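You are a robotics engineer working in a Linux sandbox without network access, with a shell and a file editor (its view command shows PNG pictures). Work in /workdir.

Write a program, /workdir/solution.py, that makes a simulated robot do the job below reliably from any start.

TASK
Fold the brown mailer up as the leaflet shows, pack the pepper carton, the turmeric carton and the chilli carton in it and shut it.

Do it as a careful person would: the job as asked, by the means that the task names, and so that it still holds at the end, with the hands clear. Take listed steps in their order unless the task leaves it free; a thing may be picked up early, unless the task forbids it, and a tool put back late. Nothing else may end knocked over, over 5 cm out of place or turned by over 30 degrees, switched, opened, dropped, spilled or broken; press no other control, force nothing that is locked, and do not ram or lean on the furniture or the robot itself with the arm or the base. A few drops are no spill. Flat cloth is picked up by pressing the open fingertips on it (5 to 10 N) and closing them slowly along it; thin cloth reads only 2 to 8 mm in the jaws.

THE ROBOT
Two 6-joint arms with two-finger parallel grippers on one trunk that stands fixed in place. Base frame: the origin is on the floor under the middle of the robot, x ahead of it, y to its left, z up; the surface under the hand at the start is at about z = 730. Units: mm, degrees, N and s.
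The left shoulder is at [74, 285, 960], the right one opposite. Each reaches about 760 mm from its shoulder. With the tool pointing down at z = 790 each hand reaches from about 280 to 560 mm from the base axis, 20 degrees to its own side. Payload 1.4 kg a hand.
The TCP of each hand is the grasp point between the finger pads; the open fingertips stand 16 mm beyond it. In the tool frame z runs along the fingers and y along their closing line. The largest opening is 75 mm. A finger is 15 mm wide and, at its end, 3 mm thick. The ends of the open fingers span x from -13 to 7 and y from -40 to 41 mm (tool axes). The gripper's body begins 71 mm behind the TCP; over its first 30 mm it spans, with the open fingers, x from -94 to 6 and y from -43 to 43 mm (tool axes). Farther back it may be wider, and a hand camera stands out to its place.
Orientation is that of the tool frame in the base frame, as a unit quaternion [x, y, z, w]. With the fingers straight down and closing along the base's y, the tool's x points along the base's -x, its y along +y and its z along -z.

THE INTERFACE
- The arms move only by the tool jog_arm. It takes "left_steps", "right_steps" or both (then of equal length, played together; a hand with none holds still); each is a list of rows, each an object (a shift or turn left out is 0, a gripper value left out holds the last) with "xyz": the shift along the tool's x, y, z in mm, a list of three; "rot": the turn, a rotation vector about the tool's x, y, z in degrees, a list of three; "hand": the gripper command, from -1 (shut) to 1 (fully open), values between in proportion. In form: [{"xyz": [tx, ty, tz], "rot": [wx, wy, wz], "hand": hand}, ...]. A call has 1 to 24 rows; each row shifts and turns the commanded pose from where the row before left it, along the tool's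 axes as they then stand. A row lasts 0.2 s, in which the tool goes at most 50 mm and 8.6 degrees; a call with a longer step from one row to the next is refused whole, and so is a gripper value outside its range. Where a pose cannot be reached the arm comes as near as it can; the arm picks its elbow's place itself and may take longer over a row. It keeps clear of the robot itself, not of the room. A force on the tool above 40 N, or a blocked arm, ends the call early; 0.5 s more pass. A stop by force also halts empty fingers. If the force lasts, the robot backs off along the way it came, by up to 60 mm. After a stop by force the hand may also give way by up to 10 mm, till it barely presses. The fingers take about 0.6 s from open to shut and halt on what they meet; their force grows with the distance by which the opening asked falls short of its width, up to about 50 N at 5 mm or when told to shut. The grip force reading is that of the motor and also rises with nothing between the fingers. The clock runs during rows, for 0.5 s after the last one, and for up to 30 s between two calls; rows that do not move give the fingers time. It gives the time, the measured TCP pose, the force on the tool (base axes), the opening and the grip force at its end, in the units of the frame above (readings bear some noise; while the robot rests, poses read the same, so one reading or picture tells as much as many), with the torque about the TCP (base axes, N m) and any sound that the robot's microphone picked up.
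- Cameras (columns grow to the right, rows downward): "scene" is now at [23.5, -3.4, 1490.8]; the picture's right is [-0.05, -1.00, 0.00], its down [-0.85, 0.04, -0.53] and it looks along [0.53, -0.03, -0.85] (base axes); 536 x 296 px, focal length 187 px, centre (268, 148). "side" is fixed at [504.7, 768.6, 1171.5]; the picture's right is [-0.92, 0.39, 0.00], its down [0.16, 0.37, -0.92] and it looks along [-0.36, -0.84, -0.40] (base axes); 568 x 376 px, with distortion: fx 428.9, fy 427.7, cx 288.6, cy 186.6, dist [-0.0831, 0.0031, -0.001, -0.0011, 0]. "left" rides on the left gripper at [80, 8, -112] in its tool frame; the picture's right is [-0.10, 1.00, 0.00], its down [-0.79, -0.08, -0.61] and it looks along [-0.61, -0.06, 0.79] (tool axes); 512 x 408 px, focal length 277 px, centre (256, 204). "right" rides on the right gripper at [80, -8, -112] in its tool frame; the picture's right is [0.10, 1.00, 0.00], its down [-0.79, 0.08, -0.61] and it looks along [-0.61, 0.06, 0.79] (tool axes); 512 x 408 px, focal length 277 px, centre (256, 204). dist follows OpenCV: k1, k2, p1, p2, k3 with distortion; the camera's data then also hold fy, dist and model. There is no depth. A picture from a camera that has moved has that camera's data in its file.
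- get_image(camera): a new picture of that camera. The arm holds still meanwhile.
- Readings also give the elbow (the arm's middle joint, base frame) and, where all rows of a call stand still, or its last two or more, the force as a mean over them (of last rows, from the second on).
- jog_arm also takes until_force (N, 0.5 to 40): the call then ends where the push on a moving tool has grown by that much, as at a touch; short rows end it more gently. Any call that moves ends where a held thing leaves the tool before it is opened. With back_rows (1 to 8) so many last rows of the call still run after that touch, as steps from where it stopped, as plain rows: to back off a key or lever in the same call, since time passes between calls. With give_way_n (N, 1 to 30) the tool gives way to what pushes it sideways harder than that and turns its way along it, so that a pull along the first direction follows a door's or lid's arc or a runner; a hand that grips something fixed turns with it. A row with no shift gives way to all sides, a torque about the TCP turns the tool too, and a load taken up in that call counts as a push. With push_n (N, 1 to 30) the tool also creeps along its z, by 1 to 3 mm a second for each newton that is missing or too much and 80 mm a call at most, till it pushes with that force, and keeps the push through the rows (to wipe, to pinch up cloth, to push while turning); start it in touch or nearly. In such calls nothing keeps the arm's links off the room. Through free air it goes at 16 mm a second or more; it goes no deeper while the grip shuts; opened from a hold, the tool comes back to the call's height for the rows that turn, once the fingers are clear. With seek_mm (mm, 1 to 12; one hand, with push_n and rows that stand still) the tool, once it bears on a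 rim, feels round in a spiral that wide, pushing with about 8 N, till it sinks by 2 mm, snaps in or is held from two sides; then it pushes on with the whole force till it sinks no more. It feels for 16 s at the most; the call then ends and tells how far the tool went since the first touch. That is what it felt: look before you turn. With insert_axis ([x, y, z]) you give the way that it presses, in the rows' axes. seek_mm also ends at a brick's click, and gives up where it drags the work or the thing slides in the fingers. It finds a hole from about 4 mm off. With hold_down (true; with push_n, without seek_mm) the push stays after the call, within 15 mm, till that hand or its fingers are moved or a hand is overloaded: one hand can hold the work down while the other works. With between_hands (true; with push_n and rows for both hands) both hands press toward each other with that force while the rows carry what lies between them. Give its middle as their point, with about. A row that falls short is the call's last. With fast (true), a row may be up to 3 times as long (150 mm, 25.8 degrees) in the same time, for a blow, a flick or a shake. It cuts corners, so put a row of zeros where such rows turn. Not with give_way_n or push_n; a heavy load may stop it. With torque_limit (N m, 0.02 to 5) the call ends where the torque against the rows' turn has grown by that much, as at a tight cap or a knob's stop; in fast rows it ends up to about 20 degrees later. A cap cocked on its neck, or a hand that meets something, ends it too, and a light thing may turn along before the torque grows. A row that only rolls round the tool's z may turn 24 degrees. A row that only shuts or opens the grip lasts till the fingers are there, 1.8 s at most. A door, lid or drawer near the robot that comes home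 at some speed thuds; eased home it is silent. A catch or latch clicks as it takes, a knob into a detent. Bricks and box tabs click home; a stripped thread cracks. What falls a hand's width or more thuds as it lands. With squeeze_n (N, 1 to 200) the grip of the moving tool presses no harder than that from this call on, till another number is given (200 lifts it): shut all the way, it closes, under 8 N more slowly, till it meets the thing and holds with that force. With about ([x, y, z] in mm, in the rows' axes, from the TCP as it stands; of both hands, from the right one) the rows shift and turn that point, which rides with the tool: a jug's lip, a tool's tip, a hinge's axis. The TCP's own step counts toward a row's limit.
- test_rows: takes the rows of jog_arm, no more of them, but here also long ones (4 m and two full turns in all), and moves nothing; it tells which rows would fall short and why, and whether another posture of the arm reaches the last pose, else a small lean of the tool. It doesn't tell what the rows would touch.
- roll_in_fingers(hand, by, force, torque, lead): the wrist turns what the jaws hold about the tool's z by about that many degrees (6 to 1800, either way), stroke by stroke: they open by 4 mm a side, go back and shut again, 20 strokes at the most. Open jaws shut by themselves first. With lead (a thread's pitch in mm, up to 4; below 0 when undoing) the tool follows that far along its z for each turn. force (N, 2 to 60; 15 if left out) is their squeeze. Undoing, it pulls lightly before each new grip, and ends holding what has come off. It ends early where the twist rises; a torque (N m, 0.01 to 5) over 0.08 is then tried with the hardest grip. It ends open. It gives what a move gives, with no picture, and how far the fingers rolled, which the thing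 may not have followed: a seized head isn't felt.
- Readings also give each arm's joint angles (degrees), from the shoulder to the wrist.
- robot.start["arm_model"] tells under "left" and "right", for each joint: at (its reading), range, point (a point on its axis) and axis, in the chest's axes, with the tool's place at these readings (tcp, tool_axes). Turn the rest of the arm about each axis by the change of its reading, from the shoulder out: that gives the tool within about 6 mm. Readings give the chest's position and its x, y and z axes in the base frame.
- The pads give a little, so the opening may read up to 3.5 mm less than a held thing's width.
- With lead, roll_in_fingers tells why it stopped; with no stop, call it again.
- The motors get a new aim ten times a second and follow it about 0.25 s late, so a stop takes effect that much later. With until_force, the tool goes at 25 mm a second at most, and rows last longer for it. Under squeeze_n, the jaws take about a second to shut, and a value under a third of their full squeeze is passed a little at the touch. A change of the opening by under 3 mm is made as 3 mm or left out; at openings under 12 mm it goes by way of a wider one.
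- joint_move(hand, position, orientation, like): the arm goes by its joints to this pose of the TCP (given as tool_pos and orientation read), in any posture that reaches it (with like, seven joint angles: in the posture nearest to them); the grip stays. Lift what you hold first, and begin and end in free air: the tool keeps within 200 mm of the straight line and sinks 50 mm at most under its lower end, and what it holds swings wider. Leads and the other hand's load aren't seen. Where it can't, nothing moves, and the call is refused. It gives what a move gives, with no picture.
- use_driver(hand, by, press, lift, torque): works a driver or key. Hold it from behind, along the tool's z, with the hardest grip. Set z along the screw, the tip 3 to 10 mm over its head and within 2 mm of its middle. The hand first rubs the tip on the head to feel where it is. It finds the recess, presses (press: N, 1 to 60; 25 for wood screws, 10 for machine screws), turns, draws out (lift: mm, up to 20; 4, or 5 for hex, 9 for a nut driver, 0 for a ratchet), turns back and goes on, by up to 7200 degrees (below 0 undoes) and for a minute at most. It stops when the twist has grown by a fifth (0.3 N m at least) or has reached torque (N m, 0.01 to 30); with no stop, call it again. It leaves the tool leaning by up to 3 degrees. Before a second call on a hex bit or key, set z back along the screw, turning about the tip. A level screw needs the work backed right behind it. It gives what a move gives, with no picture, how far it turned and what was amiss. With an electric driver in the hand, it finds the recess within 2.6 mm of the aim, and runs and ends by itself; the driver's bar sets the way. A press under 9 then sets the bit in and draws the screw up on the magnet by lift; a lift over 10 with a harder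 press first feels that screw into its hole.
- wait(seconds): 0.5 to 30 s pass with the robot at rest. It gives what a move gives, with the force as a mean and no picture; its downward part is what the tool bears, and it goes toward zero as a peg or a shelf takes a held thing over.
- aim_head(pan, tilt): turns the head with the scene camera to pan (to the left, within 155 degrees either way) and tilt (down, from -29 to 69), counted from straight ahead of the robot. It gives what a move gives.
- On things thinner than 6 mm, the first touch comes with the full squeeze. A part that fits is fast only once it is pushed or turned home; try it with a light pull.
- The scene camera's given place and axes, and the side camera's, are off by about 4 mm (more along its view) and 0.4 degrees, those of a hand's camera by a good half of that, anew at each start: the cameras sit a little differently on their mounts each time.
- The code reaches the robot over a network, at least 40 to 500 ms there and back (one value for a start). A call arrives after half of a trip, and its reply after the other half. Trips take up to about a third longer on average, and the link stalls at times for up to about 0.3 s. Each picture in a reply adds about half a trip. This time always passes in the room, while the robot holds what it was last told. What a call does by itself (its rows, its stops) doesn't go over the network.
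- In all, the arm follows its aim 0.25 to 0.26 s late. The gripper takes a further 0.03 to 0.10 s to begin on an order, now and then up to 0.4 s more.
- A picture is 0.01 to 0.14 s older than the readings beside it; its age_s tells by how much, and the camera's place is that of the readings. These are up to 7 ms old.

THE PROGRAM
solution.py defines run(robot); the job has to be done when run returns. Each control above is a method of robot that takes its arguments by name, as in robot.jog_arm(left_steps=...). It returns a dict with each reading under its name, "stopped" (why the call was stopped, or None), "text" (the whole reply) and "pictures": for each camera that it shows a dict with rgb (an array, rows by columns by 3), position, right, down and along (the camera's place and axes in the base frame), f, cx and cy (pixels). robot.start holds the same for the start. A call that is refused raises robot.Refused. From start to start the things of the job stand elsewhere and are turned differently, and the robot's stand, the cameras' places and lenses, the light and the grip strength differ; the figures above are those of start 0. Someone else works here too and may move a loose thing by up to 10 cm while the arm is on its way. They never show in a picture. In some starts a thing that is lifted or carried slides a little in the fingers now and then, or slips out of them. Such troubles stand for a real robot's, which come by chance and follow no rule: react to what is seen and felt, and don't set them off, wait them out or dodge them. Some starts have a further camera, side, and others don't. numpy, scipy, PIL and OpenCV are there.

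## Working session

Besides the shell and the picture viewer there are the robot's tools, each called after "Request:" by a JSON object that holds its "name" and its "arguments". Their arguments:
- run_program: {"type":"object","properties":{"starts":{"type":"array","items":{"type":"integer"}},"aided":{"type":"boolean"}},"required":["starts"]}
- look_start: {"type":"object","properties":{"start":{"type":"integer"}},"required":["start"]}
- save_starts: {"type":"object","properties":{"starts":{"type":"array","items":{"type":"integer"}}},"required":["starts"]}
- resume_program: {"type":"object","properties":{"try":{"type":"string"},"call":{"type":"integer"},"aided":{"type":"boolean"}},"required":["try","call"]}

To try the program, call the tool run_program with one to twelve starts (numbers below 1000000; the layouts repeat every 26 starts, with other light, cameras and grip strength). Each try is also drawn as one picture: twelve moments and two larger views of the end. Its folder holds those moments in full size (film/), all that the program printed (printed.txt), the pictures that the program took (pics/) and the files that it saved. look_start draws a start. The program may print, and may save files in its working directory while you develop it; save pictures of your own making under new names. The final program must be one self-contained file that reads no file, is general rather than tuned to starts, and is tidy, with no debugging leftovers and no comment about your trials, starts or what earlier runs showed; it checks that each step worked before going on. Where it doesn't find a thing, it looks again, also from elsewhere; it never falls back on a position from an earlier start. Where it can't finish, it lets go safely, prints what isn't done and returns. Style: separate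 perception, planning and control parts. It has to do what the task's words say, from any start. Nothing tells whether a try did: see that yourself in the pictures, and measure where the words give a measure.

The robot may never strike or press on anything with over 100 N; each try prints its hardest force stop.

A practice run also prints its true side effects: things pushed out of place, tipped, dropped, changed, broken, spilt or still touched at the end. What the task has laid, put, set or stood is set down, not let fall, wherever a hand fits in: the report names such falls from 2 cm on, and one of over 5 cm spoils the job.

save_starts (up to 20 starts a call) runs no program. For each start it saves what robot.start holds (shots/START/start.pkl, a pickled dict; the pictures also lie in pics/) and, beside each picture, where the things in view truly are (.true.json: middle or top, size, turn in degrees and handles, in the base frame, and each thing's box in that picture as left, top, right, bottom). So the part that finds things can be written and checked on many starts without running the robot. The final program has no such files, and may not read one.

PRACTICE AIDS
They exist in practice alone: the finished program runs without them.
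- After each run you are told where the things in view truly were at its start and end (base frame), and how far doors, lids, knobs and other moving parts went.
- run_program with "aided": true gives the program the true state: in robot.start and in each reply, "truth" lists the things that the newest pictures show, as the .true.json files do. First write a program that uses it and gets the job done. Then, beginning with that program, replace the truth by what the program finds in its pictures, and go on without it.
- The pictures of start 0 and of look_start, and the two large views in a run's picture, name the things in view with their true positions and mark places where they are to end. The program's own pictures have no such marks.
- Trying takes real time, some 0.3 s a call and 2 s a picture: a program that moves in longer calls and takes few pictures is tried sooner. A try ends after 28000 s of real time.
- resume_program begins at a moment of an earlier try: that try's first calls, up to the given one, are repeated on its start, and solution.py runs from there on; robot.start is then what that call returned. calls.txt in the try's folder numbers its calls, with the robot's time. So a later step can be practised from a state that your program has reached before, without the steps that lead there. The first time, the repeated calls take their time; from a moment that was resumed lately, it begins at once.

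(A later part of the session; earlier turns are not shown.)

```bash
cd /workdir && cat src/job.py
```

```text
class Worker:
    """The moves and looks that all steps are made of."""
    FLAT_VIEWS = [((62, 40, 0), (8, -12), -60, 310), ((95, 40, 0), (5, -14), 0, 270), ((62, 40, 0), (20, 10), -90, 240),
                  ((62, 40, 0), (45, -5), -90, 260), ((62, 40, 0), (12, -33), -96, 250), ((62, 40, 0), (35, 0), -140, 260),
                  ((62, 40, 0), (32, 0), 0, 250)]
    BOX_VIEWS = [((40, 15, 45), (14, -20), -55, 300), ((30, 15, 45), (42, -8), -20, 290), ((35, 15, 45), (16, -36), -96, 290),
                 ((45, 15, 45), (45, -8), -90, 290)]

    def __init__(self, robot):
        self.robot, self.world, self.driver = robot, World(), Driver(robot)
        self.arms, self.move = self.driver.arms, self.driver.move
        self.eyes, self.strokes = Eyes(robot, self.arms, self.world), Strokes(self.world)
        self.router, self.stager = Router(self.arms, self.world), Stager(self.arms, self.world)
        self.holder = None

    def reach(self, goals):
        for paths in self.router.plan(goals):
            self.driver.play(paths)
            for side in paths:
                self.arms[side].aim = goals[side]

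    def stroke(self, side, keys, speed=60.0, rest=0):
        self.eyes.tracker.loosen(**{crease: 9.0 for key in keys for crease in key.angles})
        self.move({side: [key.aim for key in keys]}, speed, rest)
        for key in keys:
            self.world.angles.update(key.angles)

    def press(self, side, aim, others=None):
        """One hand presses the card down, while the other may go to its place."""
        self.reach({side: aim.backed(20), **(others or {})})
        self.move({side: [aim.backed(3), aim]}, 45)

    def withdraw(self, side, way, through=()):
        """Draws a hand back along its fingers, or more upwards where it has to."""
        arm = self.arms[side]
        last = through[-1] if through else arm.aim
        aims = [last.moved(part * way * unit(lift * Z - last.R[:, 2])) for part in (1, 0.6, 0.3) for lift in (0, 1, 9)]
        self.move({side: [*through, next((aim for aim in aims if arm.margin(aim) > 1), aims[-1])]}, 110)

    def let_go(self, side, opening=30.0):
        arm = self.arms[side]
        self.holder = None if self.holder == side else self.holder
        self.withdraw(side, 50, [arm.aim.backed(0), arm.aim.backed(0).opened(max(opening, arm.aim.opening))])

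    def go_to_view(self, view, sides, frame=None):
        """Brings these hands to a viewpoint, and tells which of them got there."""
        frame = level(*self.world.mailer[:2, 3], -90, BOARD_Z) if frame is None else frame
        frame[0, 3] = max(frame[0, 3], 300)
        goals = {side: self.stager.viewpoint(side, frame, *view) for side in sides}
        for some in [sides] + [[side] for side in sides if len(sides) > 1]:
            try:
                self.reach({side: goals[side] for side in some})
                return some
            except NoWay:
                continue
        return []

    def free_hands(self):
        return [side for side in self.arms if side != self.holder]

    def views(self):
        return self.BOX_VIEWS if self.world.angles['back'] > 30 else self.FLAT_VIEWS[:4]

    def look(self, shift=6.0, turn=3.0):
        """Looks at the mailer with the free hands, from more viewpoints where the first ones do not bear the model out."""
        tracker, pictures = self.eyes.tracker, []
        tracker.loosen(shift, turn, **dict.fromkeys(CREASES, 1.5))
        for view in self.views():
            pictures += [self.eyes.picture(side) for side in self.go_to_view(view, self.free_hands())]
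            if len(pictures) > 1:
                if tracker.update(pictures):
                    return pictures
                tracker.loosen(12, 6)
        raise Trouble('the mailer is not where it was')

    def calibrate(self, views):
        """Looks at the resting mailer from several postures, to learn where the hands truly are."""
        pictures = []
        for view in views:
            taken = [self.eyes.picture(side) for side in self.go_to_view(view, self.free_hands())]
            pictures += [picture for picture in taken if self.eyes.tracker.update([picture])]
        if len({picture.arm.side for picture in pictures}) < 2:
            raise Trouble('the hands do not see the mailer')
        return pictures

    def survey(self):
        """Finds the mailer from the head, with the hands out of the way."""
        self.reach({side: self.stager.aside(side) for side in self.arms})
        for pan, tilt in ((0, 58), (-20, 50), (20, 66)):
            self.robot.aim_head(pan=pan, tilt=tilt)
            scene = self.eyes.picture()
            if (self.eyes.find_blank if self.world.angles['back'] < 30 else self.eyes.find_mailer)(scene):
                return scene
        raise Trouble('the mailer is not found')

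    def recover(self):
        """Frees the hands and finds the mailer again."""
        self.clear_hands()
        try:
            self.look(12, 6)
        except Trouble:
            self.survey()
            self.look()

    def clear_hands(self):
        for side in sorted(self.arms, key=lambda side: side == self.holder):
            if self.stager.room(side, self.arms[side].aim, self.world.obstacles()) < 12 or self.arms[side].aim.point[2] < BOARD_Z + 30:
                self.let_go(side, 45)
        self.holder = None

    def ensure(self, what, done, action, tries=3):
        """Acts until the pictures show that a step is done."""
        for _ in range(tries):
            if done():
                return
            try:
                action()
            except Trouble as trouble:
                print(f'While {what}: {trouble}.')
                self.recover()
        if not done():
            raise Failure(what)


class Job(Worker):
    """The steps of the leaflet, in their order."""
    LID_SLOPE, TUCK_SLOPE = 94.0, 118.0

    def work(self):
        angles = self.world.angles
        self.get_ready()
        self.ensure('folding the front wall up', lambda: angles['front'] > 72, self.fold_front)
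        self.ensure('folding the back wall up', lambda: angles['back'] > 52, self.fold_back)
        for side in (LEFT, RIGHT):
            self.ensure('folding the ears in', lambda: not self.open_ears(side), lambda: self.fold_ears(side))
        for side in (RIGHT, LEFT):
            self.ensure('rolling the side walls in', lambda: self.world.locked(side), lambda: self.roll_side(side), 4)
        for name in CartonFinder.COLOURS:
            self.ensure(f'packing the {name} carton', lambda: self.world.in_box(name), lambda: self.pack(name), 5)
        self.ensure('shutting the lid', self.is_shut, self.shut_lid)

    def get_ready(self):
        self.ensure('looking for the blank', lambda: self.eyes.tracker.knows_arms(), self.first_look)

    def first_look(self):
        pictures = [self.survey()]
        pictures += [picture for side in self.arms if self.eyes.tracker.update([picture := self.eyes.picture(side)])]
        self.eyes.find_cartons(pictures + self.calibrate(self.FLAT_VIEWS[:2]))

    def lay_blank(self, goal):
        def placed():
            D = inv(goal) @ self.world.mailer
            return abs(D[0, 3] - D[1, 3]) < 7 and np.hypot(*D[:2, 3]) < 15 and abs(heading(D)) < 4

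        self.ensure('clearing the board', lambda: not self.stager.in_the_way(goal), lambda: self.clear_way(goal), 8)
        self.ensure('laying the blank straight', placed, lambda: self.drag(goal), 8)

    def clear_way(self, goal):
        name = self.stager.in_the_way(goal)[0]
        side = self.stager.nearer_hand(name)
        self.pull_carton(side, name, self.stager.free_spot(side, name, self.stager.taken_ground(goal)))

    def drag(self, goal):
        end, ways = self.stager.drag(goal)
        self.reach({side: way[0].moved(21 * Z) for side, way in ways.items()})
        for side, way in ways.items():
            pulls = [replace(b, force=-8 * Z + 3 * unit(b.point - a.point)) for a, b in zip(way, way[1:])]
            ways[side] = [way[0].moved(2 * Z), replace(way[0], force=-8 * Z)] + pulls
        self.move(ways, 45, rest=2)
        self.move({side: way[-1].moved(25 * Z) for side, way in ways.items()}, 100)
        self.world.mailer = end
        self.look(8, 4)

    def fold_front(self):
        self.lay_blank(self.stager.work_place())
        if not self.eyes.tracker.knows_arms(closely=True):
            self.calibrate(self.FLAT_VIEWS[1:])
        under, over, away = self.strokes.front_wall()
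        self.press(LEFT, self.strokes.press(LEFT, -10, 24, (30, 15), -44), {RIGHT: under[0].aim})
        self.stroke(RIGHT, under[1:], 40)
        self.stroke(RIGHT, over, rest=1)
        self.stroke(RIGHT, away, 100)
        self.withdraw(LEFT, 40)
        self.look()

    def fold_back(self):
        strokes = self.strokes
        beside = [strokes.under_lid(*point).aim for point in ((142, 150, 22), (138, 150, 7), (100, 150, 6))]
        grip = strokes.wall_grip(LEFT, 40, 15)
        self.reach({LEFT: grip.opened(36).moved(44 * Z), RIGHT: beside[0]})
        self.move({LEFT: [grip.opened(36), grip]}, rest=2)
        self.move({LEFT: [strokes.tipped(grip, LEFT, 10)] * 2, RIGHT: beside[1:]})
        self.move({LEFT: [grip, grip.opened(30), grip.opened(30).moved(44 * Z)]})
        lift, over, away = strokes.back_wall()
        self.press(LEFT, strokes.press(LEFT, 66, -8, (40, -6), -140))
        self.stroke(RIGHT, lift, 70)
        flap = strokes.press(LEFT, 130, -10, (40, -8), -140)
        self.move({LEFT: [strokes.press(LEFT, 78, -14, (40, -8), -140).moved(13 * Z), flap.moved(11 * Z), flap]}, 70)
        self.stroke(RIGHT, over[:4], 80)
        self.stroke(RIGHT, over[4:], 40)
        self.driver.wait(8)
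        self.stroke(RIGHT, away, 100)
        self.withdraw(LEFT, 50)
        self.eyes.tracker.loosen(front=5, bearL=9, bearR=9)
        self.look(10, 5)

    def hold_wall(self, side):
        """Pinches the front wall, sets the mailer on its work place and holds it down there."""
        if self.holder == side:
            return
        if self.holder:
            self.let_go(self.holder)
        grip, place = self.strokes.wall_grip(side, 56, 36), self.stager.work_place()
        self.reach({side: grip.opened(40).backed(50)})
        self.holder, held = side, self.strokes.wall_grip(side, 56, 36, place)
        self.move({side: [grip.opened(40), grip]}, rest=2)
        self.move({side: [held, replace(held, force=-8 * Z)]}, 40)
        self.world.mailer, self.world.angles['front'] = place, 90.0
        self.look()

    def open_ears(self, side):
        return [wall for wall in ('back', 'front') if self.world.angles[wall[0] + 'ear' + SUFFIX[side]] < 72]

    def fold_ears(self, side):
        self.hold_wall(-side)
        for wall in self.open_ears(side):
            keys, away = self.strokes.ear(side, wall)
            self.reach({side: keys[0].aim.backed(35)})
            self.stroke(side, keys, 70, rest=2)
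            self.stroke(side, away, 100)
        self.look(3, 2)

    def roll_side(self, side):
        if self.holder != -side:
            self.hold_wall(-side)
        if side == RIGHT and self.world.angles['back'] < 84:
            keys = self.strokes.raise_back()
            self.reach({side: keys[0].aim})
            self.stroke(side, keys[1:], 70)
        held, (under, roll, shut) = self.arms[-side].aim, self.strokes.side_wall(side)
        self.reach({side: under[0]})
        self.move({side: under[1:] + [roll[0].aim, roll[1].aim], -side: [self.strokes.tipped(held, -side, 8)] * 2 + [held.backed(0), held]}, 50)
        self.stroke(side, roll[2:], 70)
        self.stroke(side, shut, 40, rest=3)
        self.let_go(-side)
        self.move({-side: self.arms[-side].aim.moved(side * 55 * Y + 10 * Z)}, 150)
        self.holder = side
        self.driver.sounds()
        for tilt in (13, 18, 23, 28):
            self.move({side: self.strokes.wall_clamp(side, tilt, force=(2, 0, -10))}, rest=1)
            if 'click' in self.driver.sounds():
                break
        clamp = self.strokes.wall_clamp
        self.move({side: [clamp(side, tilt, 27, u=81), clamp(side, 0, 27)] + [clamp(side), clamp(side, force=(0, 0, -5))] * (side == RIGHT)}, 80)
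        if side == LEFT:
            self.let_go(side)
        self.look(8, 4)

    def see_carton(self, side, name):
        """Looks for a carton with one hand from where it is, then from above its last place, then from the head."""
        if self.eyes.find_cartons([self.eyes.picture(side)], [name]).get(name, 99) < 3:
            return
        if name in self.world.cartons:
            place = self.world.cartons[name][:2, 3]
            for lean in (-15, -40, 15):
                if self.go_to_view(((0, 0, 10), (0, lean), -90, 290), [side], self.stager.facing(side, place)):
                    if self.eyes.find_cartons([self.eyes.picture(side)], [name]).get(name, 99) < 6:
                        return
        self.world.cartons.pop(name, None)
        self.eyes.find_cartons([self.survey()] + [self.eyes.picture(side) for side in self.arms], [name])
        if name not in self.world.cartons:
            raise Trouble(f'the {name} carton is not found')

    def pull_carton(self, side, name, goal):
        """Draws a carton over the board with a fingertip on its top."""
        first, last = self.stager.carton_pull(side, name, goal)
        self.reach({side: first.opened(60).moved(50 * Z)})
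        expected = self.world.cartons[name][:3, 3].copy()
        self.see_carton(side, name)
        if np.linalg.norm(self.world.cartons[name][:3, 3] - expected) > 30:
            return
        first, last = self.stager.carton_pull(side, name, goal)
        self.reach({side: first.moved(25 * Z)})
        self.move({side: [first.moved(3 * Z), replace(first, force=-6 * Z)]}, 40)
        self.move({side: replace(last, force=-6 * Z + 2 * unit(last.point - first.point))}, 90, rest=1)
        self.move({side: [last.moved(15 * Z), last.opened(60).moved(50 * Z)]}, 120)
        self.world.cartons[name][:2, 3] = goal
        self.see_carton(side, name)

    def take_carton(self, name):
        """Grips a carton across its width, after drawing it to where that can be done. Gives the hand and its lean."""
        if name not in self.world.cartons:
            self.see_carton(RIGHT, name)
        for _ in range(6):
            side = self.stager.nearer_hand(name)
            self.reach({-side: self.stager.at_rest(-side)})
            if not (grip := self.stager.carton_grip(side, name)):
                self.pull_carton(side, name, self.stager.free_spot(side, name))
                continue
            self.reach({side: grip[1].moved(45 * Z)})
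            self.see_carton(side, name)
            if (grip := self.stager.carton_grip(side, name)) and np.linalg.norm(grip[1].point + 45 * Z - self.arms[side].aim.point) < 25:
                lean, aim = grip
                self.reach({side: aim.moved(25 * Z)})
                self.move({side: [aim, aim.opened(30)]}, rest=2)
                if abs(self.arms[side].width - 38.5) > 3:
                    raise Trouble(f'the {name} carton is not between the fingers')
                return side, lean
        raise Trouble(f'the {name} carton cannot be taken')

    def pack(self, name):
        side, lean = self.take_carton(name)
        taken, (over, down, home) = self.arms[side].aim, self.stager.carton_place(side, lean)
        del self.world.cartons[name]
        self.move({side: taken.moved(30 * Z)}, 100)
        self.reach({side: over})
        self.move({side: [down.moved(15 * Z), down, home]}, 60, rest=1)
        self.move({side: home.opened(45)}, rest=2)
        self.withdraw(side, 70)
        self.world.cartons[name] = self.stager.held_carton(home, lean)
        if name not in self.eyes.find_cartons(self.look(3, 2)):
            del self.world.cartons[name]

    def is_shut(self):
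        return self.world.angles['back'] + self.world.angles['lid'] > 172

    def take_lid(self, side):
        strokes, angles = self.strokes, self.world.angles
        slope = angles['back'] + angles['lid']
        grip = replace(strokes.lid_grip(side, slope, 60), R=strokes.lid_grip(side, max(slope, 72)).R)
        self.reach({side: grip.backed(90), -side: self.stager.at_rest(-side)})
        self.holder = side
        self.move({side: [grip, strokes.lid_grip(side, max(slope, 76), 12), strokes.lid_grip(side, max(slope, 78))]}, 70, rest=2)
        self.tilt_lid(self.LID_SLOPE)

    def tilt_lid(self, slope):
        self.world.mailer = self.stager.work_place()
        self.stroke(self.holder, [Key(self.strokes.lid_grip(self.holder, slope), {'lid': slope - self.world.angles['back']})], 50)

    def release_lid(self, side, slope):
        self.move({side: self.strokes.lid_release(side, slope)}, 70)
        wing = 'wing' + SUFFIX[side]
        self.world.angles[wing] = min(self.world.angles[wing], 98)

    def fold_wing(self, side):
        self.look()
        slope = self.world.angles['back'] + self.world.angles['lid']
        keys = self.strokes.wing(side, slope)
        self.reach({side: keys[0].aim.backed(30)})
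        self.stroke(side, keys[:4], 70)
        self.stroke(side, keys[4:], 50, rest=2)
        return slope

    def shut_lid(self):
        strokes = self.strokes
        self.take_lid(LEFT)
        slope = self.fold_wing(RIGHT)
        self.release_lid(LEFT, slope)
        self.holder = RIGHT
        self.release_lid(LEFT, self.fold_wing(LEFT))
        self.tilt_lid(self.TUCK_SLOPE)
        self.look()
        slope = self.world.angles['back'] + self.world.angles['lid']
        self.reach({LEFT: strokes.tuck(LEFT, slope, -35, 44).aim})
        self.stroke(LEFT, [strokes.tuck(LEFT, slope, tuck, 44, push=push) for tuck, push in ((0, 0), (35, 2), (65, 3), (95, 4.5), (112, 5))])
        self.stroke(LEFT, [strokes.tuck(LEFT, slope, 113, 36)], rest=2)
        self.release_lid(RIGHT, slope)
        self.holder = None
        self.stroke(LEFT, [strokes.tuck(LEFT, slope, 113, 36, lean, inward=2) for slope, lean in ((132, 12), (144, 22), (157, 30))], 40)
        self.stroke(LEFT, [strokes.lid_top(LEFT, *key) for key in ((159, 36, 10, 2), (165, 50, 0, 2), (180, 50, -5, 6))], 40, rest=2)
        self.withdraw(LEFT, 60)
        self.look(8, 4)
```

```bash
cd /workdir && cat src/strokes.py src/stage.py
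```

```text
@dataclass
class Key:
    """An aim of the working hand, and the crease angles to expect when it is there."""
    aim: Aim
    angles: dict = field(default_factory=dict)


def polar(hand, hinge, out):
    """Aims about a level crease: radius, fold angle and the push that the crease needs."""
    hinge, out = np.array([*hinge, 0.0]), np.array([*out, 0.0])

    def at(radius, angle, push=0.0, **style):
        c, s = np.cos(np.radians(angle)), np.sin(np.radians(angle))
        return hand(*(hinge + radius * (c * out + s * Z)), force=push * (c * Z - s * out), **style)
    return at


class Strokes:
    """The ways of the fingers for each fold, laid out on the mailer as it was last seen.

    Card springs back to a little over half of its fold, so each crease is folded almost flat to leave it square."""

    def __init__(self, world):
        self.world = world

    def hand(self, side, **style):
        return Hand(self.world.mailer, side, **style)

    def press(self, side, u, v, lean, camera):
        return self.hand(side, lean=lean, camera=camera, tip=LOWEST)(u, v, 1, force=(0, 0, -15))

    def wall_grip(self, side, u, lean, frame=None):
        """The front wall between the fingers."""
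        return Hand(self.world.mailer if frame is None else frame, side, (lean, 0), 0, (0, 0, 0))(u, -46, 37)

    def tipped(self, aim, side, angle):
        """An aim that rides with the mailer as this is tipped over its bottom edge on one side."""
        T = turn_about(apply(self.world.mailer, [side * 85, 0, 0]), self.world.mailer[:3, 1], side * angle)
        return replace(aim, point=apply(T, aim.point) + 2 * Z, R=T[:3, :3] @ aim.R, force=np.zeros(3))

    def front_wall(self):
        """Under the corner that overhangs the board; up and over; and back."""
        hand = self.hand(RIGHT, lean=(5, -16), camera=0, tip=(2, 0, 16))
        at = polar(hand, (70, -46), (0, -1))
        fold = lambda *angles: [Key(at(39, angle), {'front': angle}) for angle in angles]
        return ([Key(hand(70, -114, 18)), Key(hand(70, -112, -9)), Key(hand(70, -87, -8))] + fold(10, 32, 55),
                fold(75, 95, 115, 135, 148, 158), fold(140, 115, 90) + [Key(at(45, 60), {'front': 88})])

    def behind_back(self, radius, angle, push, lean, back, lid=0):
        at = polar(self.hand(RIGHT, camera=-90, tip=(4, 0, 16)), (52, 46), (0, 1))
        return Key(at(radius, angle, push, lean=lean), {'back': back, 'lid': lid})

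    def under_lid(self, u, v, z, lean=(54, -4), back=0, lid=0, wing=0):
        return Key(self.hand(RIGHT, lean=lean, camera=-90, tip=(4, 0, 16))(u, v, z), {'back': back, 'lid': lid, 'wingR': wing})

    def back_wall(self):
        """From under the wing up to square and back a little; then over until the lid lies on the base; and away."""
        under, behind = self.under_lid, self.behind_back
        lift = [under(78, 149, 12, (54, -4), 12, 5, 28), under(54, 143, 28, (54, -2), 25, 8, 44), under(52, 128, 56, (53, 2), 38, 12, 40),
                under(52, 104, 76, (52, 6), 52, 16, 28)]
        rise = [behind(78, 66, 2, (50, 10), 62, 12), behind(76, 85, 2.2, (46, 12), 80, 14), behind(75, 105, 2.5, (40, 10), 100, 10)]
        rest = [behind(74, 114, 2.5, (36, 8), 110, 6), behind(76, 85, 0, (46, 12), 80), behind(78, 62, 0, (50, 10), 62), under(52, 110, 50, (52, 6), 55, 0, 25)]
        over = [behind(72, 125, 3, (30, 6), 120, 8), behind(60, 143, 4, (20, 3), 140, 6), behind(48, 156, 6, (14, 0), 152), behind(46, 164, 8, (12, 0), 158, -5)]
        away = [behind(48, 140, 0, (24, 5), 135), behind(46, 110, 0, (42, 10), 108), behind(44, 85, 0, (48, 14), 86), behind(44, 60, 0, (48, 14), 85),
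                under(135, 78, 45, (48, 14), 85, 0, 18)]
        return lift + rise + rest, rise + over, away

    def raise_back(self):
        """In behind the back wall from the right, up till it stands square, and out again."""
        back, wing = self.world.angles['back'], self.world.angles['wingR']
        outside, behind = self.under_lid(150, 96, 20, (52, 10), back, 0, wing), self.behind_back
        return [outside, behind(50, 22, 0, (52, 10), back), behind(46, 55, 0, (48, 14), 66), behind(44, 86, 3, (48, 14), 92),
                behind(44, 55, 0, (48, 14), 84), self.under_lid(140, 82, 40, (48, 14), 84, 0, wing)]

    def ear(self, side, wall):
        """A fingertip's way round an ear's crease, and away. The back wall gives as its ear is pressed onto it."""
        rest, ear, keys = self.world.angles[wall], wall[0] + 'ear', []
        if wall == 'front':
            v, table = -73, [(-45, rest, 34, (28, -3), 0), (0, rest, 36, (32, -3), 0), (45, rest, 38, (38, 0), 0), (90, rest, 40, (38, 0), 0),
                             (130, rest, 41, (34, 0), -10), (168, rest, 39, (32, 0), -20)]
        else:
            v, table = 70, [(-48, rest, 29, (42, 8), -90), (0, rest + 2, 29, (44, 4), -90), (45, 84, 29, (50, -14), -92),
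                            (90, 78, 29, (44, -38), -96), (125, 66, 29, (8, -46), -96), (158, 54, 29, (6, -46), -96)]
        for angle, tilt, radius, lean, camera in table:
            frame = panel_frames({wall: tilt, ear + 'R': angle})[ear + 'R']
            aim = self.hand(side, lean=lean, camera=camera)(*apply(frame, [83 + radius, v, -4]), force=frame[:3, 2] * max(angle, 0) / 70)
            keys.append(Key(aim, {wall: tilt, ear + SUFFIX[side]: max(angle, 0)}))
        return keys, [keys[4], Key(keys[4].aim.backed(60), {wall: rest if wall == 'front' else 68, ear + SUFFIX[side]: 90})]

    def side_wall(self, side):
        """The inner finger's way under a side flap, up and over; then both fingers close on the double wall."""
        hand, S = self.hand(side, camera=-90, lean=(45, -10)), SUFFIX[side]

        def key(outer, over, lean, opening=0.0):
            frame = panel_frames({'outerR': outer, 'topR': over / 2, 'innerR': over / 2})['innerR']
            aim = hand(*apply(frame, [178, -6, -2]), force=frame[:3, 2] * min(over, 80) / 35, lean=lean, opening=opening, tip=(0, opening / 2 + 1, 16))
            return Key(aim, {'outer' + S: outer, 'top' + S: over / 2, 'inner' + S: over / 2})

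        under = [hand(228, -10, 24), hand(214, -10, 7), hand(180, -8, 7)]
        roll = [key(8, 6, (45, -10)), key(22, 20, (45, -14)), key(45, 41, (42, -20)), key(68, 60, (34, -26), 20), key(85, 80, (24, -28), 50),
                key(86, 110, (20, -28), 50)]
        shut = [Key(hand(79, -6, 27, lean=(10, -28), opening=26)), Key(self.wall_clamp(side, 0, 22, u=81)),
                Key(self.wall_clamp(side), {'outer' + S: 90, 'top' + S: 82, 'inner' + S: 98})]
        return under, roll, shut

    def wall_clamp(self, side, tilt=0, opening=0, force=(0, 0, 0), u=83):
        """A side wall between the fingers; tilted inwards they press its foot home."""
        return self.hand(side, camera=-90, lean=(-tilt, -28))(u, -6, 26, opening=opening, force=force)

    def lid_frame(self, slope, back=None):
        """The frame of the lid's crease: u along it, z along the lid and v out of its outer face."""
        back = np.radians(self.world.angles['back'] if back is None else back)
        return self.world.mailer @ pose(rot(X, slope - 90), [0, 46 + 52 * np.cos(back), 52 * np.sin(back)])

    def lid_hand(self, side, slope):
        return Hand(self.lid_frame(slope), side, lean=(70, 0), camera=0)

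    def lid_grip(self, side, slope, opening=0.0):
        """The lid between the fingers, from its side."""
        return self.lid_hand(side, slope)(59, 0, 29, opening=opening)

    def lid_release(self, side, slope):
        """The front finger gives way to the wing as it springs back, and the hand draws off sideways."""
        hand = self.lid_hand(side, slope)
        wide, out = hand(59, 2, 29, tip=(0, -28, 16), opening=56), hand.frame[:3, 1]
        return [hand(59, 0, 29), wide, wide.backed(45).moved(4 * out), wide.backed(75).moved(8 * out)]

    def wing(self, side, slope):
        """The back finger's way round a wing's crease; it ends with the wing squeezed flat onto the lid."""
        hand, wing = self.lid_hand(side, slope), 'wing' + SUFFIX[side]

        def key(angle, radius, opening):
            c, s = np.cos(np.radians(angle)), np.sin(np.radians(angle))
            push = max(angle, 0) / 55 * (opening > 30)
            return Key(hand(77 + radius * c + 2 * s, 2 * c - radius * s, 44 - max(angle - 90, 0) / 7, force=(-push * s, -push * c, 0),
                            tip=(0, opening / 2 + 1, 16), opening=opening), {wing: max(angle, 0)})

        return [key(-40, 32, 50), key(0, 32, 50), key(45, 32, 52), key(90, 32, 56), key(125, 31, 52), key(150, 27, 34), key(165, 22, 16),
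                Key(self.lid_grip(side, slope), {wing: 172})]

    def tuck(self, side, slope, tuck, opening, lean=0, push=0.0, inward=0.0):
        """The front finger on the tuck's outer face, with the other finger behind the lid."""
        lid, c, s = self.lid_frame(slope), np.cos(np.radians(tuck)), np.sin(np.radians(tuck))
        point = apply(lid, [0, 2 * c - 33 * s, 90 - inward + 33 * c + 2 * s])
        hand = Hand(pose(self.world.mailer[:3, :3] @ rot(X, lean), point), side, (25, 0), 0, (7, opening / 2 + 1, 16), opening)
        return Key(replace(hand(12, 0, 0), force=-push * lid[:3, :3] @ [0, c, s]), {'lid': slope - self.world.angles['back'], 'tuck': max(tuck, 0)})

    def lid_top(self, side, slope, opening, lean, force):
        """The back finger on the lid's outer face."""
        frame = pose(self.world.mailer[:3, :3] @ rot(X, lean), apply(self.lid_frame(slope), [0, 1.5, 58]))
        aim = Hand(frame, side, (25, 0), 0, (7, -opening / 2 - 1, 16), opening)(12, 0, 0)
        return Key(replace(aim, force=-force * Z), {'lid': slope - self.world.angles['back'], 'tuck': 92})


def way_between(first, last, count):
    """Poses along a straight, evenly turning way over the board."""
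    turn = wrap(heading(last) - heading(first))
    return [pose(rot(Z, turn * t) @ first[:3, :3], first[:3, 3] + (last - first)[:3, 3] * t) for t in np.linspace(0, 1, count)]


class Stager:
    """Picks places on the board, and how the hands stand there so that they keep clear of things and of the robot."""
    TIPS = 6
    BEST_PLACE, OVERHANG = np.array([378.0, 8.0]), 16.0
    LANES = np.array([(u, v, 0) for u in range(100, 201, 20) for v in range(110, 191, 20)]
                     + [(s * u, v, 0) for s in (-1, 1) for u in range(190, 271, 20) for v in range(-45, 26, 14)])

    def __init__(self, arms, world):
        self.arms, self.world = arms, world

    def room(self, side, aim, things):
        """The least clearance of an arm at an aim, its joints' limits included."""
        arm = self.arms[side]
        q = arm.solve(replace(aim, force=np.zeros(3)))
        margin = arm.kin.margin(q)
        if margin < -20:
            return margin
        solids = arm.solids(q, aim.opening)
        beads, sizes = solids.beads()
        each = solids.distances(things).min(1, initial=99)
        each[:self.TIPS] += 5
        floor = (self.world.headroom(beads) - sizes)[solids.owner >= self.TIPS].min() + 4
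        return min(1.5 * margin, floor, (PLATFORM.distances(beads) - sizes).min() - 8, each.min())

    def work_place(self):
        """Where the blank faces the robot, with the right corner of its front wall just over the board's near edge."""
        board, corner = self.world.board, apply(level(0, 0, -90, 0), [70, -87, 0])
        line = apply(board, [(along, -BOARD[1] / 2 - self.OVERHANG, 0) for along in range(-400, 401)]) - corner
        return level(*line[np.argmin((line[:, :2] - self.BEST_PLACE) ** 2 @ [2, 1]), :2], -90, BOARD_Z + 1)

    def taken_ground(self, goal):
        """Points on the board that the blank passes on its way to a goal, or the fingers as they slide under it there."""
        points = [self.world.card(frame) for frame in way_between(self.world.mailer, goal, 9)] + [apply(goal, self.LANES)]
        return cKDTree(np.concatenate(points)[:, :2])

    def in_the_way(self, goal):
        ground = self.taken_ground(goal)
        return [name for name, T in self.world.cartons.items() if ground.query(apply(T, CARTON_TOP)[:, :2])[0].min() < 14]

    def nearer_hand(self, name):
        return min(self.arms, key=lambda side: np.linalg.norm(self.arms[side].kin.base - self.world.cartons[name][:3, 3]))

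    def free_spot(self, side, name, ground=None):
        """A place on the board to which a carton can be drawn straight, and where the hand can take it however it lies."""
        start, base = self.world.cartons[name][:2, 3], self.arms[side].kin.base[:2]
        spots = np.mgrid[200:720:10, -460:461:10].reshape(2, -1).T.astype(float)
        others = [apply(T, CARTON_TOP) for other, T in self.world.cartons.items() if other != name]
        things = cKDTree(np.concatenate([self.world.card()] + others)[:, :2])
        lines = start + (spots - start)[:, None] * np.linspace(0.1, 1, 10)[:, None]
        length = np.linalg.norm(spots - start, axis=1)
        needs = [self.world.board_margin(spots) - 42, length - 30, things.query(lines)[0].min(1) - min(42, things.query(start)[0] - 4)]
        if ground:
            needs.append(ground.query(spots)[0] - 60)
        wishes = [spots[:, 0] - 320, 515 - np.linalg.norm(spots - base, axis=1), things.query(spots)[0] - 70]
        score = 10 * np.minimum(needs, 0).sum(0) + np.minimum(np.min(wishes, 0), 25) * (0.3 if ground else 1) - 0.06 * length
        return spots[np.argmax(score)]

    def facing(self, side, point):
        """A frame on the board whose v points away from an arm's foot."""
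        out = point[:2] - self.arms[side].kin.base[:2]
        return level(*point[:2], np.degrees(np.arctan2(out[1], out[0])) - 90, BOARD_Z)

    def carton_pull(self, side, name, goal):
        """A fingertip on a carton's top, where it lies and at its goal."""
        first, things = self.world.cartons[name][:2, 3], self.world.obstacles(but=name)

        def finger(point, lean, camera):
            aim = Hand(self.facing(side, point), side, lean, camera, LOWEST)(0, 0, CARTON[2])
            room = min(self.room(side, aim.moved(z * Z), things) for z in (-6, 30))
            return min(room, 14) - 0.05 * np.hypot(*lean) - 0.02 * abs(camera + 90), aim

        leans = [(u, v) for u in (0, -25, 25) for v in range(-60, 41, 10)]
        ends = first, goal + unit(goal - first) * (6 + 0.12 * np.linalg.norm(goal - first))
        pairs = [[max((finger(end, lean, camera) for lean in leans), key=lambda f: f[0]) for end in ends] for camera in (-90, -30, -150, 10)]
        return [aim for _, aim in max(pairs, key=lambda pair: min(pair[0][0], pair[1][0]))]

    def carton_hold(self, side, frame, lean, opening):
        return Hand(frame, side, lean=(0, -lean), camera=-90, opening=opening)(0, -3, -2)

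    def carton_grip(self, side, name):
        """How far the hand leans, and its aim, to take a carton across its width; None where there is no room for it."""
        things, options = self.world.obstacles(but=name), []
        for lean in (22, 27, 32, 37):
            for half in (0, 180):
                aim = self.carton_hold(side, self.world.cartons[name] @ pose(rot(Z, half)), lean, 66)
                room = min(self.room(side, aim.moved(z * Z), things) for z in (0, 45))
                options.append((min(room, 12) - 0.1 * abs(lean - 34), lean, aim))
        room, *grip = max(options, key=lambda option: option[0])
        return grip if room > 4 else None

    def held_carton(self, aim, lean):
        """Where a carton lies that is let go at an aim."""
        T = aim.pose() @ inv(self.carton_hold(RIGHT, np.eye(4), lean, 0).pose())
        return level(*T[:2, 3], heading(T), CartonFinder.MIDDLE)

    def carton_place(self, side, lean):
        """Aims that lower a carton into the mailer beside those in it, and slide it up to them. Near a wall it is tilted."""
        packed = [apply(inv(self.world.mailer), T[:3, 3])[0] for name, T in self.world.cartons.items() if self.world.in_box(name)]
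        home = min(max(packed) + 42, 48) if packed else -41
        down = min(home + 10, 54) if packed else home

        def hold(u, lift):
            tilt = np.clip((abs(u) - 32) * 0.6, 0, 13)
            frame = self.world.mailer @ pose(rot(Y, -np.sign(u) * tilt), [u, 6, 8.5 + lift + tilt / 3])
            return self.carton_hold(side, frame, lean, 30)

        return hold(down, 72), hold(down, 2), hold(home, 0)

    def drag(self, goal):
        """The way of the blank in one stroke towards a goal, and of the two fingertips that press on it."""
        first, turn = self.world.mailer, wrap(heading(goal) - heading(self.world.mailer))
        pivot = pose(p=[0, 60, 0])
        strokes = int(np.ceil(abs(turn) / 50 + 1e-6))
        frames = [F @ inv(pivot) for F in way_between(first @ pivot, goal @ pivot, 6 * strokes + 1)[:7]]
        across = frames[3][1, :3]
        ring = 12 * np.array([(np.cos(a), np.sin(a), 0) for a in np.arange(8) * np.pi / 4])
        things, options = self.world.obstacles(), []
        for v in (0, 30, 60, 100, 140):
            for half in (110, 95, 80, 65):
                for camera in (-70, -40):
                    spots = {s: v * Y - s * half * across for s in self.arms}
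                    if any((panel_at(spot + ring) < 0).any() for spot in spots.values()):
                        continue
                    ways = {s: [Hand(level(*apply(F, spot)[:2], -90, BOARD_Z + 1), s, (0, -6), camera, (7, 0, 16))(0, 0, 1) for F in frames]
                            for s, spot in spots.items()}
                    ends = [(s, way[k]) for s, way in ways.items() for k in (0, -1)]
                    room = min(min(self.room(s, aim, things), self.world.board_margin(aim.point) - 12) for s, aim in ends)
                    options.append((min(room, 12) + 0.06 * half - 0.01 * v + 0.002 * -camera, ways))
        return frames[-1], max(options, key=lambda option: option[0])[1]

    def viewpoint(self, side, frame, spot, lean, camera, distance):
        """An aim at which a spot of a frame lies in the clear upper part of a hand's picture."""
        return Hand(frame, side, lean, camera, np.array([80, -8, -112]) + distance * unit([-0.36, 0.03, 0.93]), 75)(*spot)

    def aside(self, side):
        """A hand out of the head's view of the board."""
        return Hand(level(300, 0, -90, BOARD_Z), side, lean=(10, -10), opening=75)(430, -20, 240)

    def at_rest(self, side):
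        """A hand beside the mailer, out of the other's way."""
        return Hand(level(*self.world.mailer[:2, 3], -90, BOARD_Z), side, lean=(20, -10), camera=-60, opening=75)(190, -30, 130)
```

```bash
cd /workdir && cat src/kin.py src/blank.py src/solid.py src/arms.py
```

```text
from copy import copy
from dataclasses import dataclass, field, replace

import cv2
import numpy as np
from scipy.spatial import cKDTree
from scipy.spatial.transform import Rotation as Rot


def unit(v):
    v = np.asarray(v, float)
    return v / np.linalg.norm(v)


def rot(axis, deg):
    return cv2.Rodrigues(unit(axis) * np.radians(deg))[0]


def rotvec(R):
    return Rot.from_matrix(R).as_rotvec(degrees=True)


def from_rotvec(w):
    return cv2.Rodrigues(np.radians(np.asarray(w, float)))[0]


def pose(R=np.eye(3), p=(0, 0, 0)):
    T = np.eye(4)
    T[:3, :3] = R
    T[:3, 3] = p
    return T


def inv(T):
    return pose(T[:3, :3].T, -T[:3, :3].T @ T[:3, 3])


def apply(T, pts):
    return np.asarray(pts, float) @ T[:3, :3].T + T[:3, 3]


def turn_about(point, axis, deg):
    R = rot(axis, deg)
    return pose(R, np.asarray(point, float) - R @ point)


def nudge(point, change):
    """The displacement that turns about a point by a rotation vector and then shifts."""
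    R = from_rotvec(change[:3])
    return pose(R, point - R @ point + change[3:])


def wrap(deg):
    return (deg + 180.0) % 360.0 - 180.0


def level(x, y, yaw, z):
    return pose(rot(Z, yaw), [x, y, z])


def heading(T):
    return np.degrees(np.arctan2(T[1, 0], T[0, 0]))


def climb(score, start, steps, rounds=3):
    """Pattern search for the highest score."""
    best, steps = np.array(start, float), np.array(steps, float)
    value = score(best)
    for _ in range(rounds):
        better = True
        while better:
            better = False
            for move in np.concatenate([np.diag(steps), -np.diag(steps)]):
                if (trial := score(best + move)) > value + 0.05:
                    best, value, better = best + move, trial, True
        steps /= 2
    return best, value


X, Y, Z = np.eye(3)


class Kinematics:
    """Forward and inverse kinematics of one arm, from the robot's own arm model."""
    USED = [0, 1, 3, 4, 5, 6]

    def __init__(self, model, chest):
        pick = lambda key: np.array(model[key], float)[self.USED]
        self.at, self.limits = pick('at'), pick('range')
        self.points = pick('point') + chest
        self.axes = np.array([unit(a) for a in pick('axis')])
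        U, _, Vt = np.linalg.svd(np.array(model['tool_axes']).T)
        self.home = pose(U @ Vt, np.array(model['tcp']) + chest)
        p, a = self.points, self.axes
        self.base = p[0]
        self.sign = np.sign(a[0][2])
        out = np.cross(a[1], Z)
        flat = lambda q: np.array([(q - self.base) @ out, q[2]])
        wrist = p[4] + a[4] * ((p[5] - p[4]) @ a[4])
        self.wrist = apply(inv(self.home), wrist)
        self.shoulder = flat(p[1])
        links = np.diff([flat(p[1]), flat(p[2]), flat(p[3]), flat(wrist)], axis=0)
        self.lengths = np.linalg.norm(links, axis=1)
        self.zero = np.zeros(6)
        self.zero = self.at - self.ik(self.home)

    def frames(self, q):
        """The displacement of each link from the model's posture."""
        T, out = np.eye(4), []
        for point, axis, angle in zip(self.points, self.axes, np.asarray(q) - self.at):
            T = T @ turn_about(point, axis, angle)
            out.append(T)
        return out

    def fk(self, q):
        return self.frames(q)[-1] @ self.home

    def ik(self, T):
        """Elbow-up joint angles for a tool pose, or None where it is too far."""
        R = T[:3, :3]
        w = R @ self.wrist + T[:3, 3] - self.base
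        heading = np.arctan2(w[1], w[0])
        out = np.array([np.cos(heading), np.sin(heading), 0.0])
        side = np.array([-out[1], out[0], 0.0])
        z = R[:, 2]
        pitch = np.arctan2(z @ out, z[2]) % (2 * np.pi)
        a, b, c = self.lengths
        d = np.array([w @ out - c * np.sin(pitch), w[2] + self.base[2] - c * np.cos(pitch)]) - self.shoulder
        n = np.hypot(*d)
        if not abs(a - b) < n < a + b:
            return None
        upper = np.arctan2(d[0], d[1]) - np.arccos((a * a + n * n - b * b) / (2 * a * n))
        elbow = np.pi - np.arccos((a * a + b * b - n * n) / (2 * a * b))
        swing = np.arcsin(np.clip(z @ side, -1, 1))
        straight = out * np.cos(pitch) - Z * np.sin(pitch)
        roll = np.arctan2(np.cross(straight, R[:, 0]) @ z, straight @ R[:, 0])
        q = np.degrees([self.sign * heading, upper, elbow, pitch - upper - elbow, -self.sign * swing, self.sign * roll])
        return q + self.zero

    def torques(self, q, point, force):
        """Joint torques (N m) that push with this force at this point."""
        return np.array([(T[:3, :3] @ a) @ np.cross(point - apply(T, p), force) / 1000
                         for T, p, a in zip(self.frames(q), self.points, self.axes)])

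    def margin(self, q):
        """Degrees left to the nearest joint limit; far below zero out of reach."""
        if q is None:
            return -99.0
        room = np.minimum(q - self.limits[:, 0], self.limits[:, 1] - q)
        room[2] -= 20.0
        return float(room.min())


def mirrored(points):
    return [(-u, v) for u, v in points]


def symmetric(half):
    return half + mirrored(half[::-1])


def make_panels():
    """The blank, flat: name -> (parent, hinge point, hinge axis, outline). u points right, v to the lid."""
    notch = [(10.5, -98), (9.1, -92.8), (5.2, -88.9), (0.01, -87.5)]
    tuck = [(75, 188), (75, 216), (72.3, 226), (65, 233.3), (55, 236)]
    panels = {
        'base': (None, (0, 0), X, symmetric([(85.5, -46), (85.5, 46)])),
        'front': ('base', (0, -46), -X, symmetric([(83, -46), (83, -98)] + notch)),
        'back': ('base', (0, 46), X, symmetric([(83, 46), (83, 98)])),
        'lid': ('back', (0, 98), X, symmetric([(77, 98), (77, 188)])),
        'tuck': ('lid', (0, 188), X, symmetric(tuck))}
    ear = [(83, 48.5), (121, 48.5), (125, 52), (125, 80), (96, 96), (83, 96.5)]
    wing = [(77, 101), (85, 102.5), (95, 107), (105, 116), (114, 127), (121, 138), (121, 168), (77, 183)]
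    inner = [(143, -43), (192.5, -40.5), (192.5, -9), (194.5, -8), (194.5, 8), (192.5, 9), (192.5, 40.5), (143, 43)]
    for side, s in (('R', 1), ('L', -1)):
        for name, parent, u, outline in (
                ('fear', 'front', 83, [(u, -v) for u, v in ear]), ('bear', 'back', 83, ear), ('wing', 'lid', 77, wing),
                ('outer', 'base', 85.5, [(85.5, -47), (138, -47), (138, 47), (85.5, 47)]),
                ('top', 'outer' + side, 138, [(138, -43.5), (143, -43.5), (143, 43.5), (138, 43.5)]),
                ('inner', 'top' + side, 143, inner)):
            panels[name + side] = (parent, (s * u, 0), -s * Y, outline if s > 0 else mirrored(outline))
    return {n: (p, np.array([*h, 0.0]), a, np.array([[*q, 0.0] for q in o])) for n, (p, h, a, o) in panels.items()}


PANELS = make_panels()


def panel_frames(angles):
    """Where each panel's flat outline goes in the mailer's frame at these fold angles."""
    frames = {}
    for name, (parent, hinge, axis, _) in PANELS.items():
        frames[name] = np.eye(4) if parent is None else frames[parent] @ turn_about(hinge, axis, angles.get(name, 0.0))
    return frames


def make_labels():
    image = np.full((1000, 1000), -1, np.int16)
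    for k, (_, _, _, outline) in enumerate(PANELS.values()):
        cv2.fillPoly(image, [np.int32((outline[:, :2] + 250) * 32)], k, shift=4)
    return image


LABELS = make_labels()


def panel_at(points):
    """The number of the panel at these points of the flat blank, or -1."""
    cells = np.clip(np.rint((points[..., :2] + 250) * 2), 0, 999).astype(int)
    return LABELS[cells[..., 1], cells[..., 0]]


def block(x, y, z, radius=0.0):
    """A box with rounded edges: (frame, half sizes of its core, radius)."""
    lo, hi = np.sort(np.array([x, y, z], float), axis=1).T
    return pose(np.eye(3), (lo + hi) / 2), (hi - lo) / 2 - radius, radius


def capsule(a, b, radius):
    a, b = np.asarray(a, float), np.asarray(b, float)
    z = unit(b - a)
    x = unit(np.cross(z, [0.3, 0.5, 0.8]))
    return pose(np.column_stack([x, np.cross(z, x), z]), (a + b) / 2), np.array([0, 0, np.linalg.norm(b - a) / 2]), radius


class Solids:
    """A set of rounded boxes."""

    def __init__(self, frames, halves, radii):
        self.frames, self.halves, self.radii = np.array(frames), np.array(halves), np.array(radii)
        grids = []
        for half, radius in zip(self.halves, self.radii):
            ticks = [np.linspace(-h, h, 1 + int(np.ceil(2 * h / max(25.0, radius)))) for h in half]
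            grids.append(np.stack(np.meshgrid(*ticks), -1).reshape(-1, 3))
        self.owner = np.repeat(np.arange(len(grids)), [len(g) for g in grids])
        self.grid = np.concatenate(grids)

    def placed(self, frames):
        other = copy(self)
        other.frames = frames
        return other

    def distances(self, points):
        """The distance of each point from each solid, below zero inside it."""
        local = (points[None] - self.frames[:, None, :3, 3]) @ self.frames[:, :3, :3]
        out = np.abs(local) - self.halves[:, None]
        return np.linalg.norm(np.maximum(out, 0), axis=2) + np.minimum(out.max(2), 0) - self.radii[:, None]

    def beads(self):
        """Points on the cores, with the radius around each."""
        frames = self.frames[self.owner]
        return np.einsum('nij,nj->ni', frames[:, :3, :3], self.grid) + frames[:, :3, 3], self.radii[self.owner]


class ArmShape:
    """The room that an arm takes up."""
    FINGER = [(16, 2, -9, 4), (2, -12, -16, 6), (-12, -24, -28, 11), (-24, -36, -44, 16), (-36, -51, -70, 23), (-51, -66, -80, 23)]

    def __init__(self, kin, side):
        self.kin = kin
        camera = np.array([80, -8 * side, -112])
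        hand = [block((-94, 6), (-43, 43), (-101, -66), 4), capsule((-44, 0, -115), (-44, 0, -175), 30),
                block(*np.column_stack([camera - 13, camera + 13]), 5), capsule((-20, 0, -125), camera, 5)]
        p, a = kin.points, kin.axes
        wrist = apply(kin.home, kin.wrist)
        out = unit(p[4] - wrist)
        fingers = [block((back, 7), (0, s * thick), (z0, z1)) for z0, z1, back, thick in self.FINGER for s in (-1, 1)]
        parts = [(5, kin.home @ T, half, radius) for T, half, radius in fingers + hand] + [
            (3, *capsule(wrist + 45 * out, wrist + 70 * out, 30)), (3, *capsule(p[3], wrist + 55 * out, 22)),
            (2, *capsule(p[3] - 15 * a[3], p[3] + 15 * a[3], 32)), (2, *capsule(p[2], p[3], 33))]
        self.links = [part[0] for part in parts]
        self.shut = Solids(*list(zip(*parts))[1:])
        self.spread = np.zeros_like(self.shut.frames)
        self.spread[:len(fingers), :3, 3] = np.outer([-0.5, 0.5] * len(self.FINGER), kin.home[:3, 1])

    def solids(self, q, opening, mount):
        links = mount @ np.array(self.kin.frames(q))
        return self.shut.placed(links[self.links] @ (self.shut.frames + opening * self.spread))


PLATFORM = Solids(*zip(block((-200, 162), (-430, 430), (793, 860))))


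RIGHT, LEFT = 1, -1
TIP = np.array([0.0, 0.0, 16.0])


class Trouble(Exception):
    """A step that cannot be carried on as planned."""


class NoWay(Trouble):
    """A place to which a hand finds no way; nothing has moved."""


class Failure(Exception):
    """A step that did not work for all its tries."""


@dataclass
class Aim:
    """Where a point of the hand shall be, how the hand is turned and opened, and how hard it pushes there."""
    point: np.ndarray
    R: np.ndarray
    tip: np.ndarray = field(default_factory=TIP.copy)
    force: np.ndarray = field(default_factory=lambda: np.zeros(3))
    opening: float = 0.0

    def pose(self):
        return pose(self.R, self.point - self.R @ self.tip)

    def moved(self, shift):
        return replace(self, point=self.point + shift, force=np.zeros(3))

    def backed(self, way):
        return self.moved(-way * self.R[:, 2])

    def opened(self, opening):
        return replace(self, opening=float(opening))

    def towards(self, goal, t):
        mix = lambda a, b: a + (b - a) * t
        return Aim(mix(self.point, goal.point), self.R @ from_rotvec(t * rotvec(self.R.T @ goal.R)),
                   mix(self.tip, goal.tip), mix(self.force, goal.force), mix(self.opening, goal.opening))


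class Arm:
    """One arm: its geometry as calibrated, and what it was last told."""
    STIFFNESS = np.array([280.0, 280.0, 280.0, 22.0, 20.0, 15.0])
    USUAL = np.array([10.0, 40.0, 95.0, 35.0, 75.0, 0.0])

    def __init__(self, side, start):
        self.side = side
        self.name = 'right' if side == RIGHT else 'left'
        self.kin = Kinematics(start['arm_model'][self.name], np.array(start['chest position']))
        self.shape = ArmShape(self.kin, side)
        along, right = unit([-0.61, 0.061 * side, 0.792]), unit([0.1 * side, 1, 0])
        self.eye_design = pose(np.column_stack([right, np.cross(along, right), along]), [80, -8 * side, -111.5])
        self.set_errors(np.zeros(24))
        self.read(start)
        self.sent_opening = self.width
        self.forget()

    def set_errors(self, errors):
        """Six numbers each: the foot's pose, the joints' offsets, how these change with the angle, and the camera's seat."""
        self.errors = errors
        foot, self.zeros, self.slopes, seat = errors.reshape(4, 6)
        self.mount = nudge(self.kin.base, foot)
        self.eye = self.eye_design @ nudge(np.zeros(3), seat)

    def recalibrate(self, errors):
        """Takes a new calibration; the hand stays where it is, so its aim changes."""
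        q = self.solve(replace(self.aim, force=np.zeros(3)))
        self.set_errors(errors)
        T = self.pose_at(q)
        self.aim = replace(self.aim, point=apply(T, self.aim.tip), R=T[:3, :3])

    def swing(self, q):
        return np.sin(np.radians(q - self.USUAL))

    def offsets(self, q):
        return self.zeros + self.slopes * self.swing(q)

    def read(self, reply):
        n = self.name
        self.reading = pose(Rot.from_quat(reply[n + '_orientation']).as_matrix(), reply[n + '_tool_pos'])
        self.width = reply[n + '_gripper_width']
        self.force = np.array(reply.get(n + '_mean force', reply[n + '_contact_force']))

    def forget(self):
        """Take the measured pose for the commanded one."""
        self.command = self.reading.copy()
        self.rest_at(self.joints(), self.sent_opening)

    def rest_at(self, q, opening):
        T = self.pose_at(q)
        self.aim = Aim(apply(T, TIP), T[:3, :3], opening=opening)

    def joints(self):
        return self.kin.ik(self.reading)

    def pose_at(self, q):
        return self.mount @ self.kin.fk(q + self.offsets(q))

    def where(self, tip=None):
        """Where a point of the hand is by the readings."""
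        return apply(self.pose_at(self.joints()), self.aim.tip if tip is None else tip)

    def solve(self, aim):
        """The joint command for an aim, its push included, or None out of reach."""
        q = self.kin.ik(inv(self.mount) @ aim.pose())
        if q is None:
            return None
        if aim.force.any():
            q = q + np.degrees(self.kin.torques(q, apply(inv(self.mount), aim.point), aim.force) / self.STIFFNESS)
        return q - self.offsets(q - self.offsets(q))

    def margin(self, aim):
        return self.kin.margin(self.solve(aim))

    def solids(self, q, opening):
        return self.shape.solids(q + self.offsets(q), opening, self.mount)


class Driver:
    """Turns aims and joint paths into the robot's rows."""
    ROWS, ROW_MM, ROW_DEG = 24, 48.0, 8.3

    def __init__(self, robot):
        self.robot = robot
        self.arms = {side: Arm(side, robot.start) for side in (RIGHT, LEFT)}
        self.heard = ''

    def note(self, reply):
        for arm in self.arms.values():
            arm.read(reply)
        self.reply = reply
        self.heard += str(reply.get('heard') or '')

    def sounds(self):
        """What was heard since this was last asked."""
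        heard, self.heard = self.heard, ''
        return heard

    def move(self, ways, speed=60.0, rest=0):
        """Each hand goes through its aims on straight lines; the hands pass aims of the same number together."""
        ways = {s: w if isinstance(w, list) else [w] for s, w in ways.items()}
        count = max(map(len, ways.values()))
        ways = {s: [self.arms[s].aim] + w + w[-1:] * (count - len(w)) for s, w in ways.items()}
        paths = {s: [] for s in ways}
        for k in range(count):
            rows = max(self.rows_between(w[k], w[k + 1], speed) for w in ways.values())
            for s, w in ways.items():
                for t in np.arange(1, rows + 1) / rows:
                    aim = w[k].towards(w[k + 1], t)
                    q = self.arms[s].solve(aim)
                    if self.arms[s].kin.margin(q) < 0:
                        raise NoWay(f'the {self.arms[s].name} hand does not reach {aim.point.round()}')
                    paths[s].append((q, aim.opening))
        self.play(paths, rest)
        for s, w in ways.items():
            self.arms[s].aim = w[-1]

    @staticmethod
    def rows_between(a, b, speed):
        way = np.linalg.norm(b.point - a.point) + np.linalg.norm(b.force - a.force) + abs(b.opening - a.opening) / 3
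        return max(1, int(np.ceil(max(way / (0.2 * speed), np.linalg.norm(rotvec(a.R.T @ b.R)) / 6.0) - 1e-6)))

    def play(self, paths, rest=0):
        """Runs lists of (joint angles, opening), one entry a row or more where the step is too long."""
        count = max(map(len, paths.values())) + rest
        paths = {s: p + p[-1:] * (count - len(p)) for s, p in paths.items()}
        rows = {s: [] for s in paths}
        for k in range(count):
            poses = {s: self.arms[s].kin.fk(p[k][0]) for s, p in paths.items()}
            steps = {s: inv(self.arms[s].command) @ T for s, T in poses.items()}
            parts = 1 + int(max(max(np.linalg.norm(D[:3, 3]) / self.ROW_MM, np.linalg.norm(rotvec(D[:3, :3])) / self.ROW_DEG)
                                for D in steps.values()))
            for s, D in steps.items():
                rows[s] += self.split(self.arms[s], D, parts, paths[s][k][1], paths[s][-1][1])
                self.arms[s].command = poses[s]
        total = len(next(iter(rows.values())))
        size = int(np.ceil(total / np.ceil(total / self.ROWS)))
        for k in range(0, total, size):
            self.note(self.robot.jog_arm(**{self.arms[s].name + '_steps': r[k:k + size] for s, r in rows.items()}))
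            hitch = self.reply['stopped'] or next((key for key in self.reply if 'out of reach' in key), None)
            if hitch:
                for s in rows:
                    self.arms[s].sent_opening = self.arms[s].width
                    self.arms[s].forget()
                raise Trouble(hitch)

    @staticmethod
    def split(arm, D, parts, opening, last_opening):
        turn = rotvec(D[:3, :3]) / parts
        rows = [{'xyz': (from_rotvec(turn * k).T @ D[:3, 3] / parts).round(4).tolist(), 'rot': turn.round(5).tolist()}
                for k in range(parts)]
        change = abs(opening - arm.sent_opening)
        if change >= 3 or (change > 0.5 and opening == last_opening):
            rows[0]['hand'] = float(np.clip(opening / 37.5 - 1, -1, 1))
            arm.sent_opening = opening
        return rows

    def wait(self, seconds):
        self.note(self.robot.wait(seconds=seconds))
```

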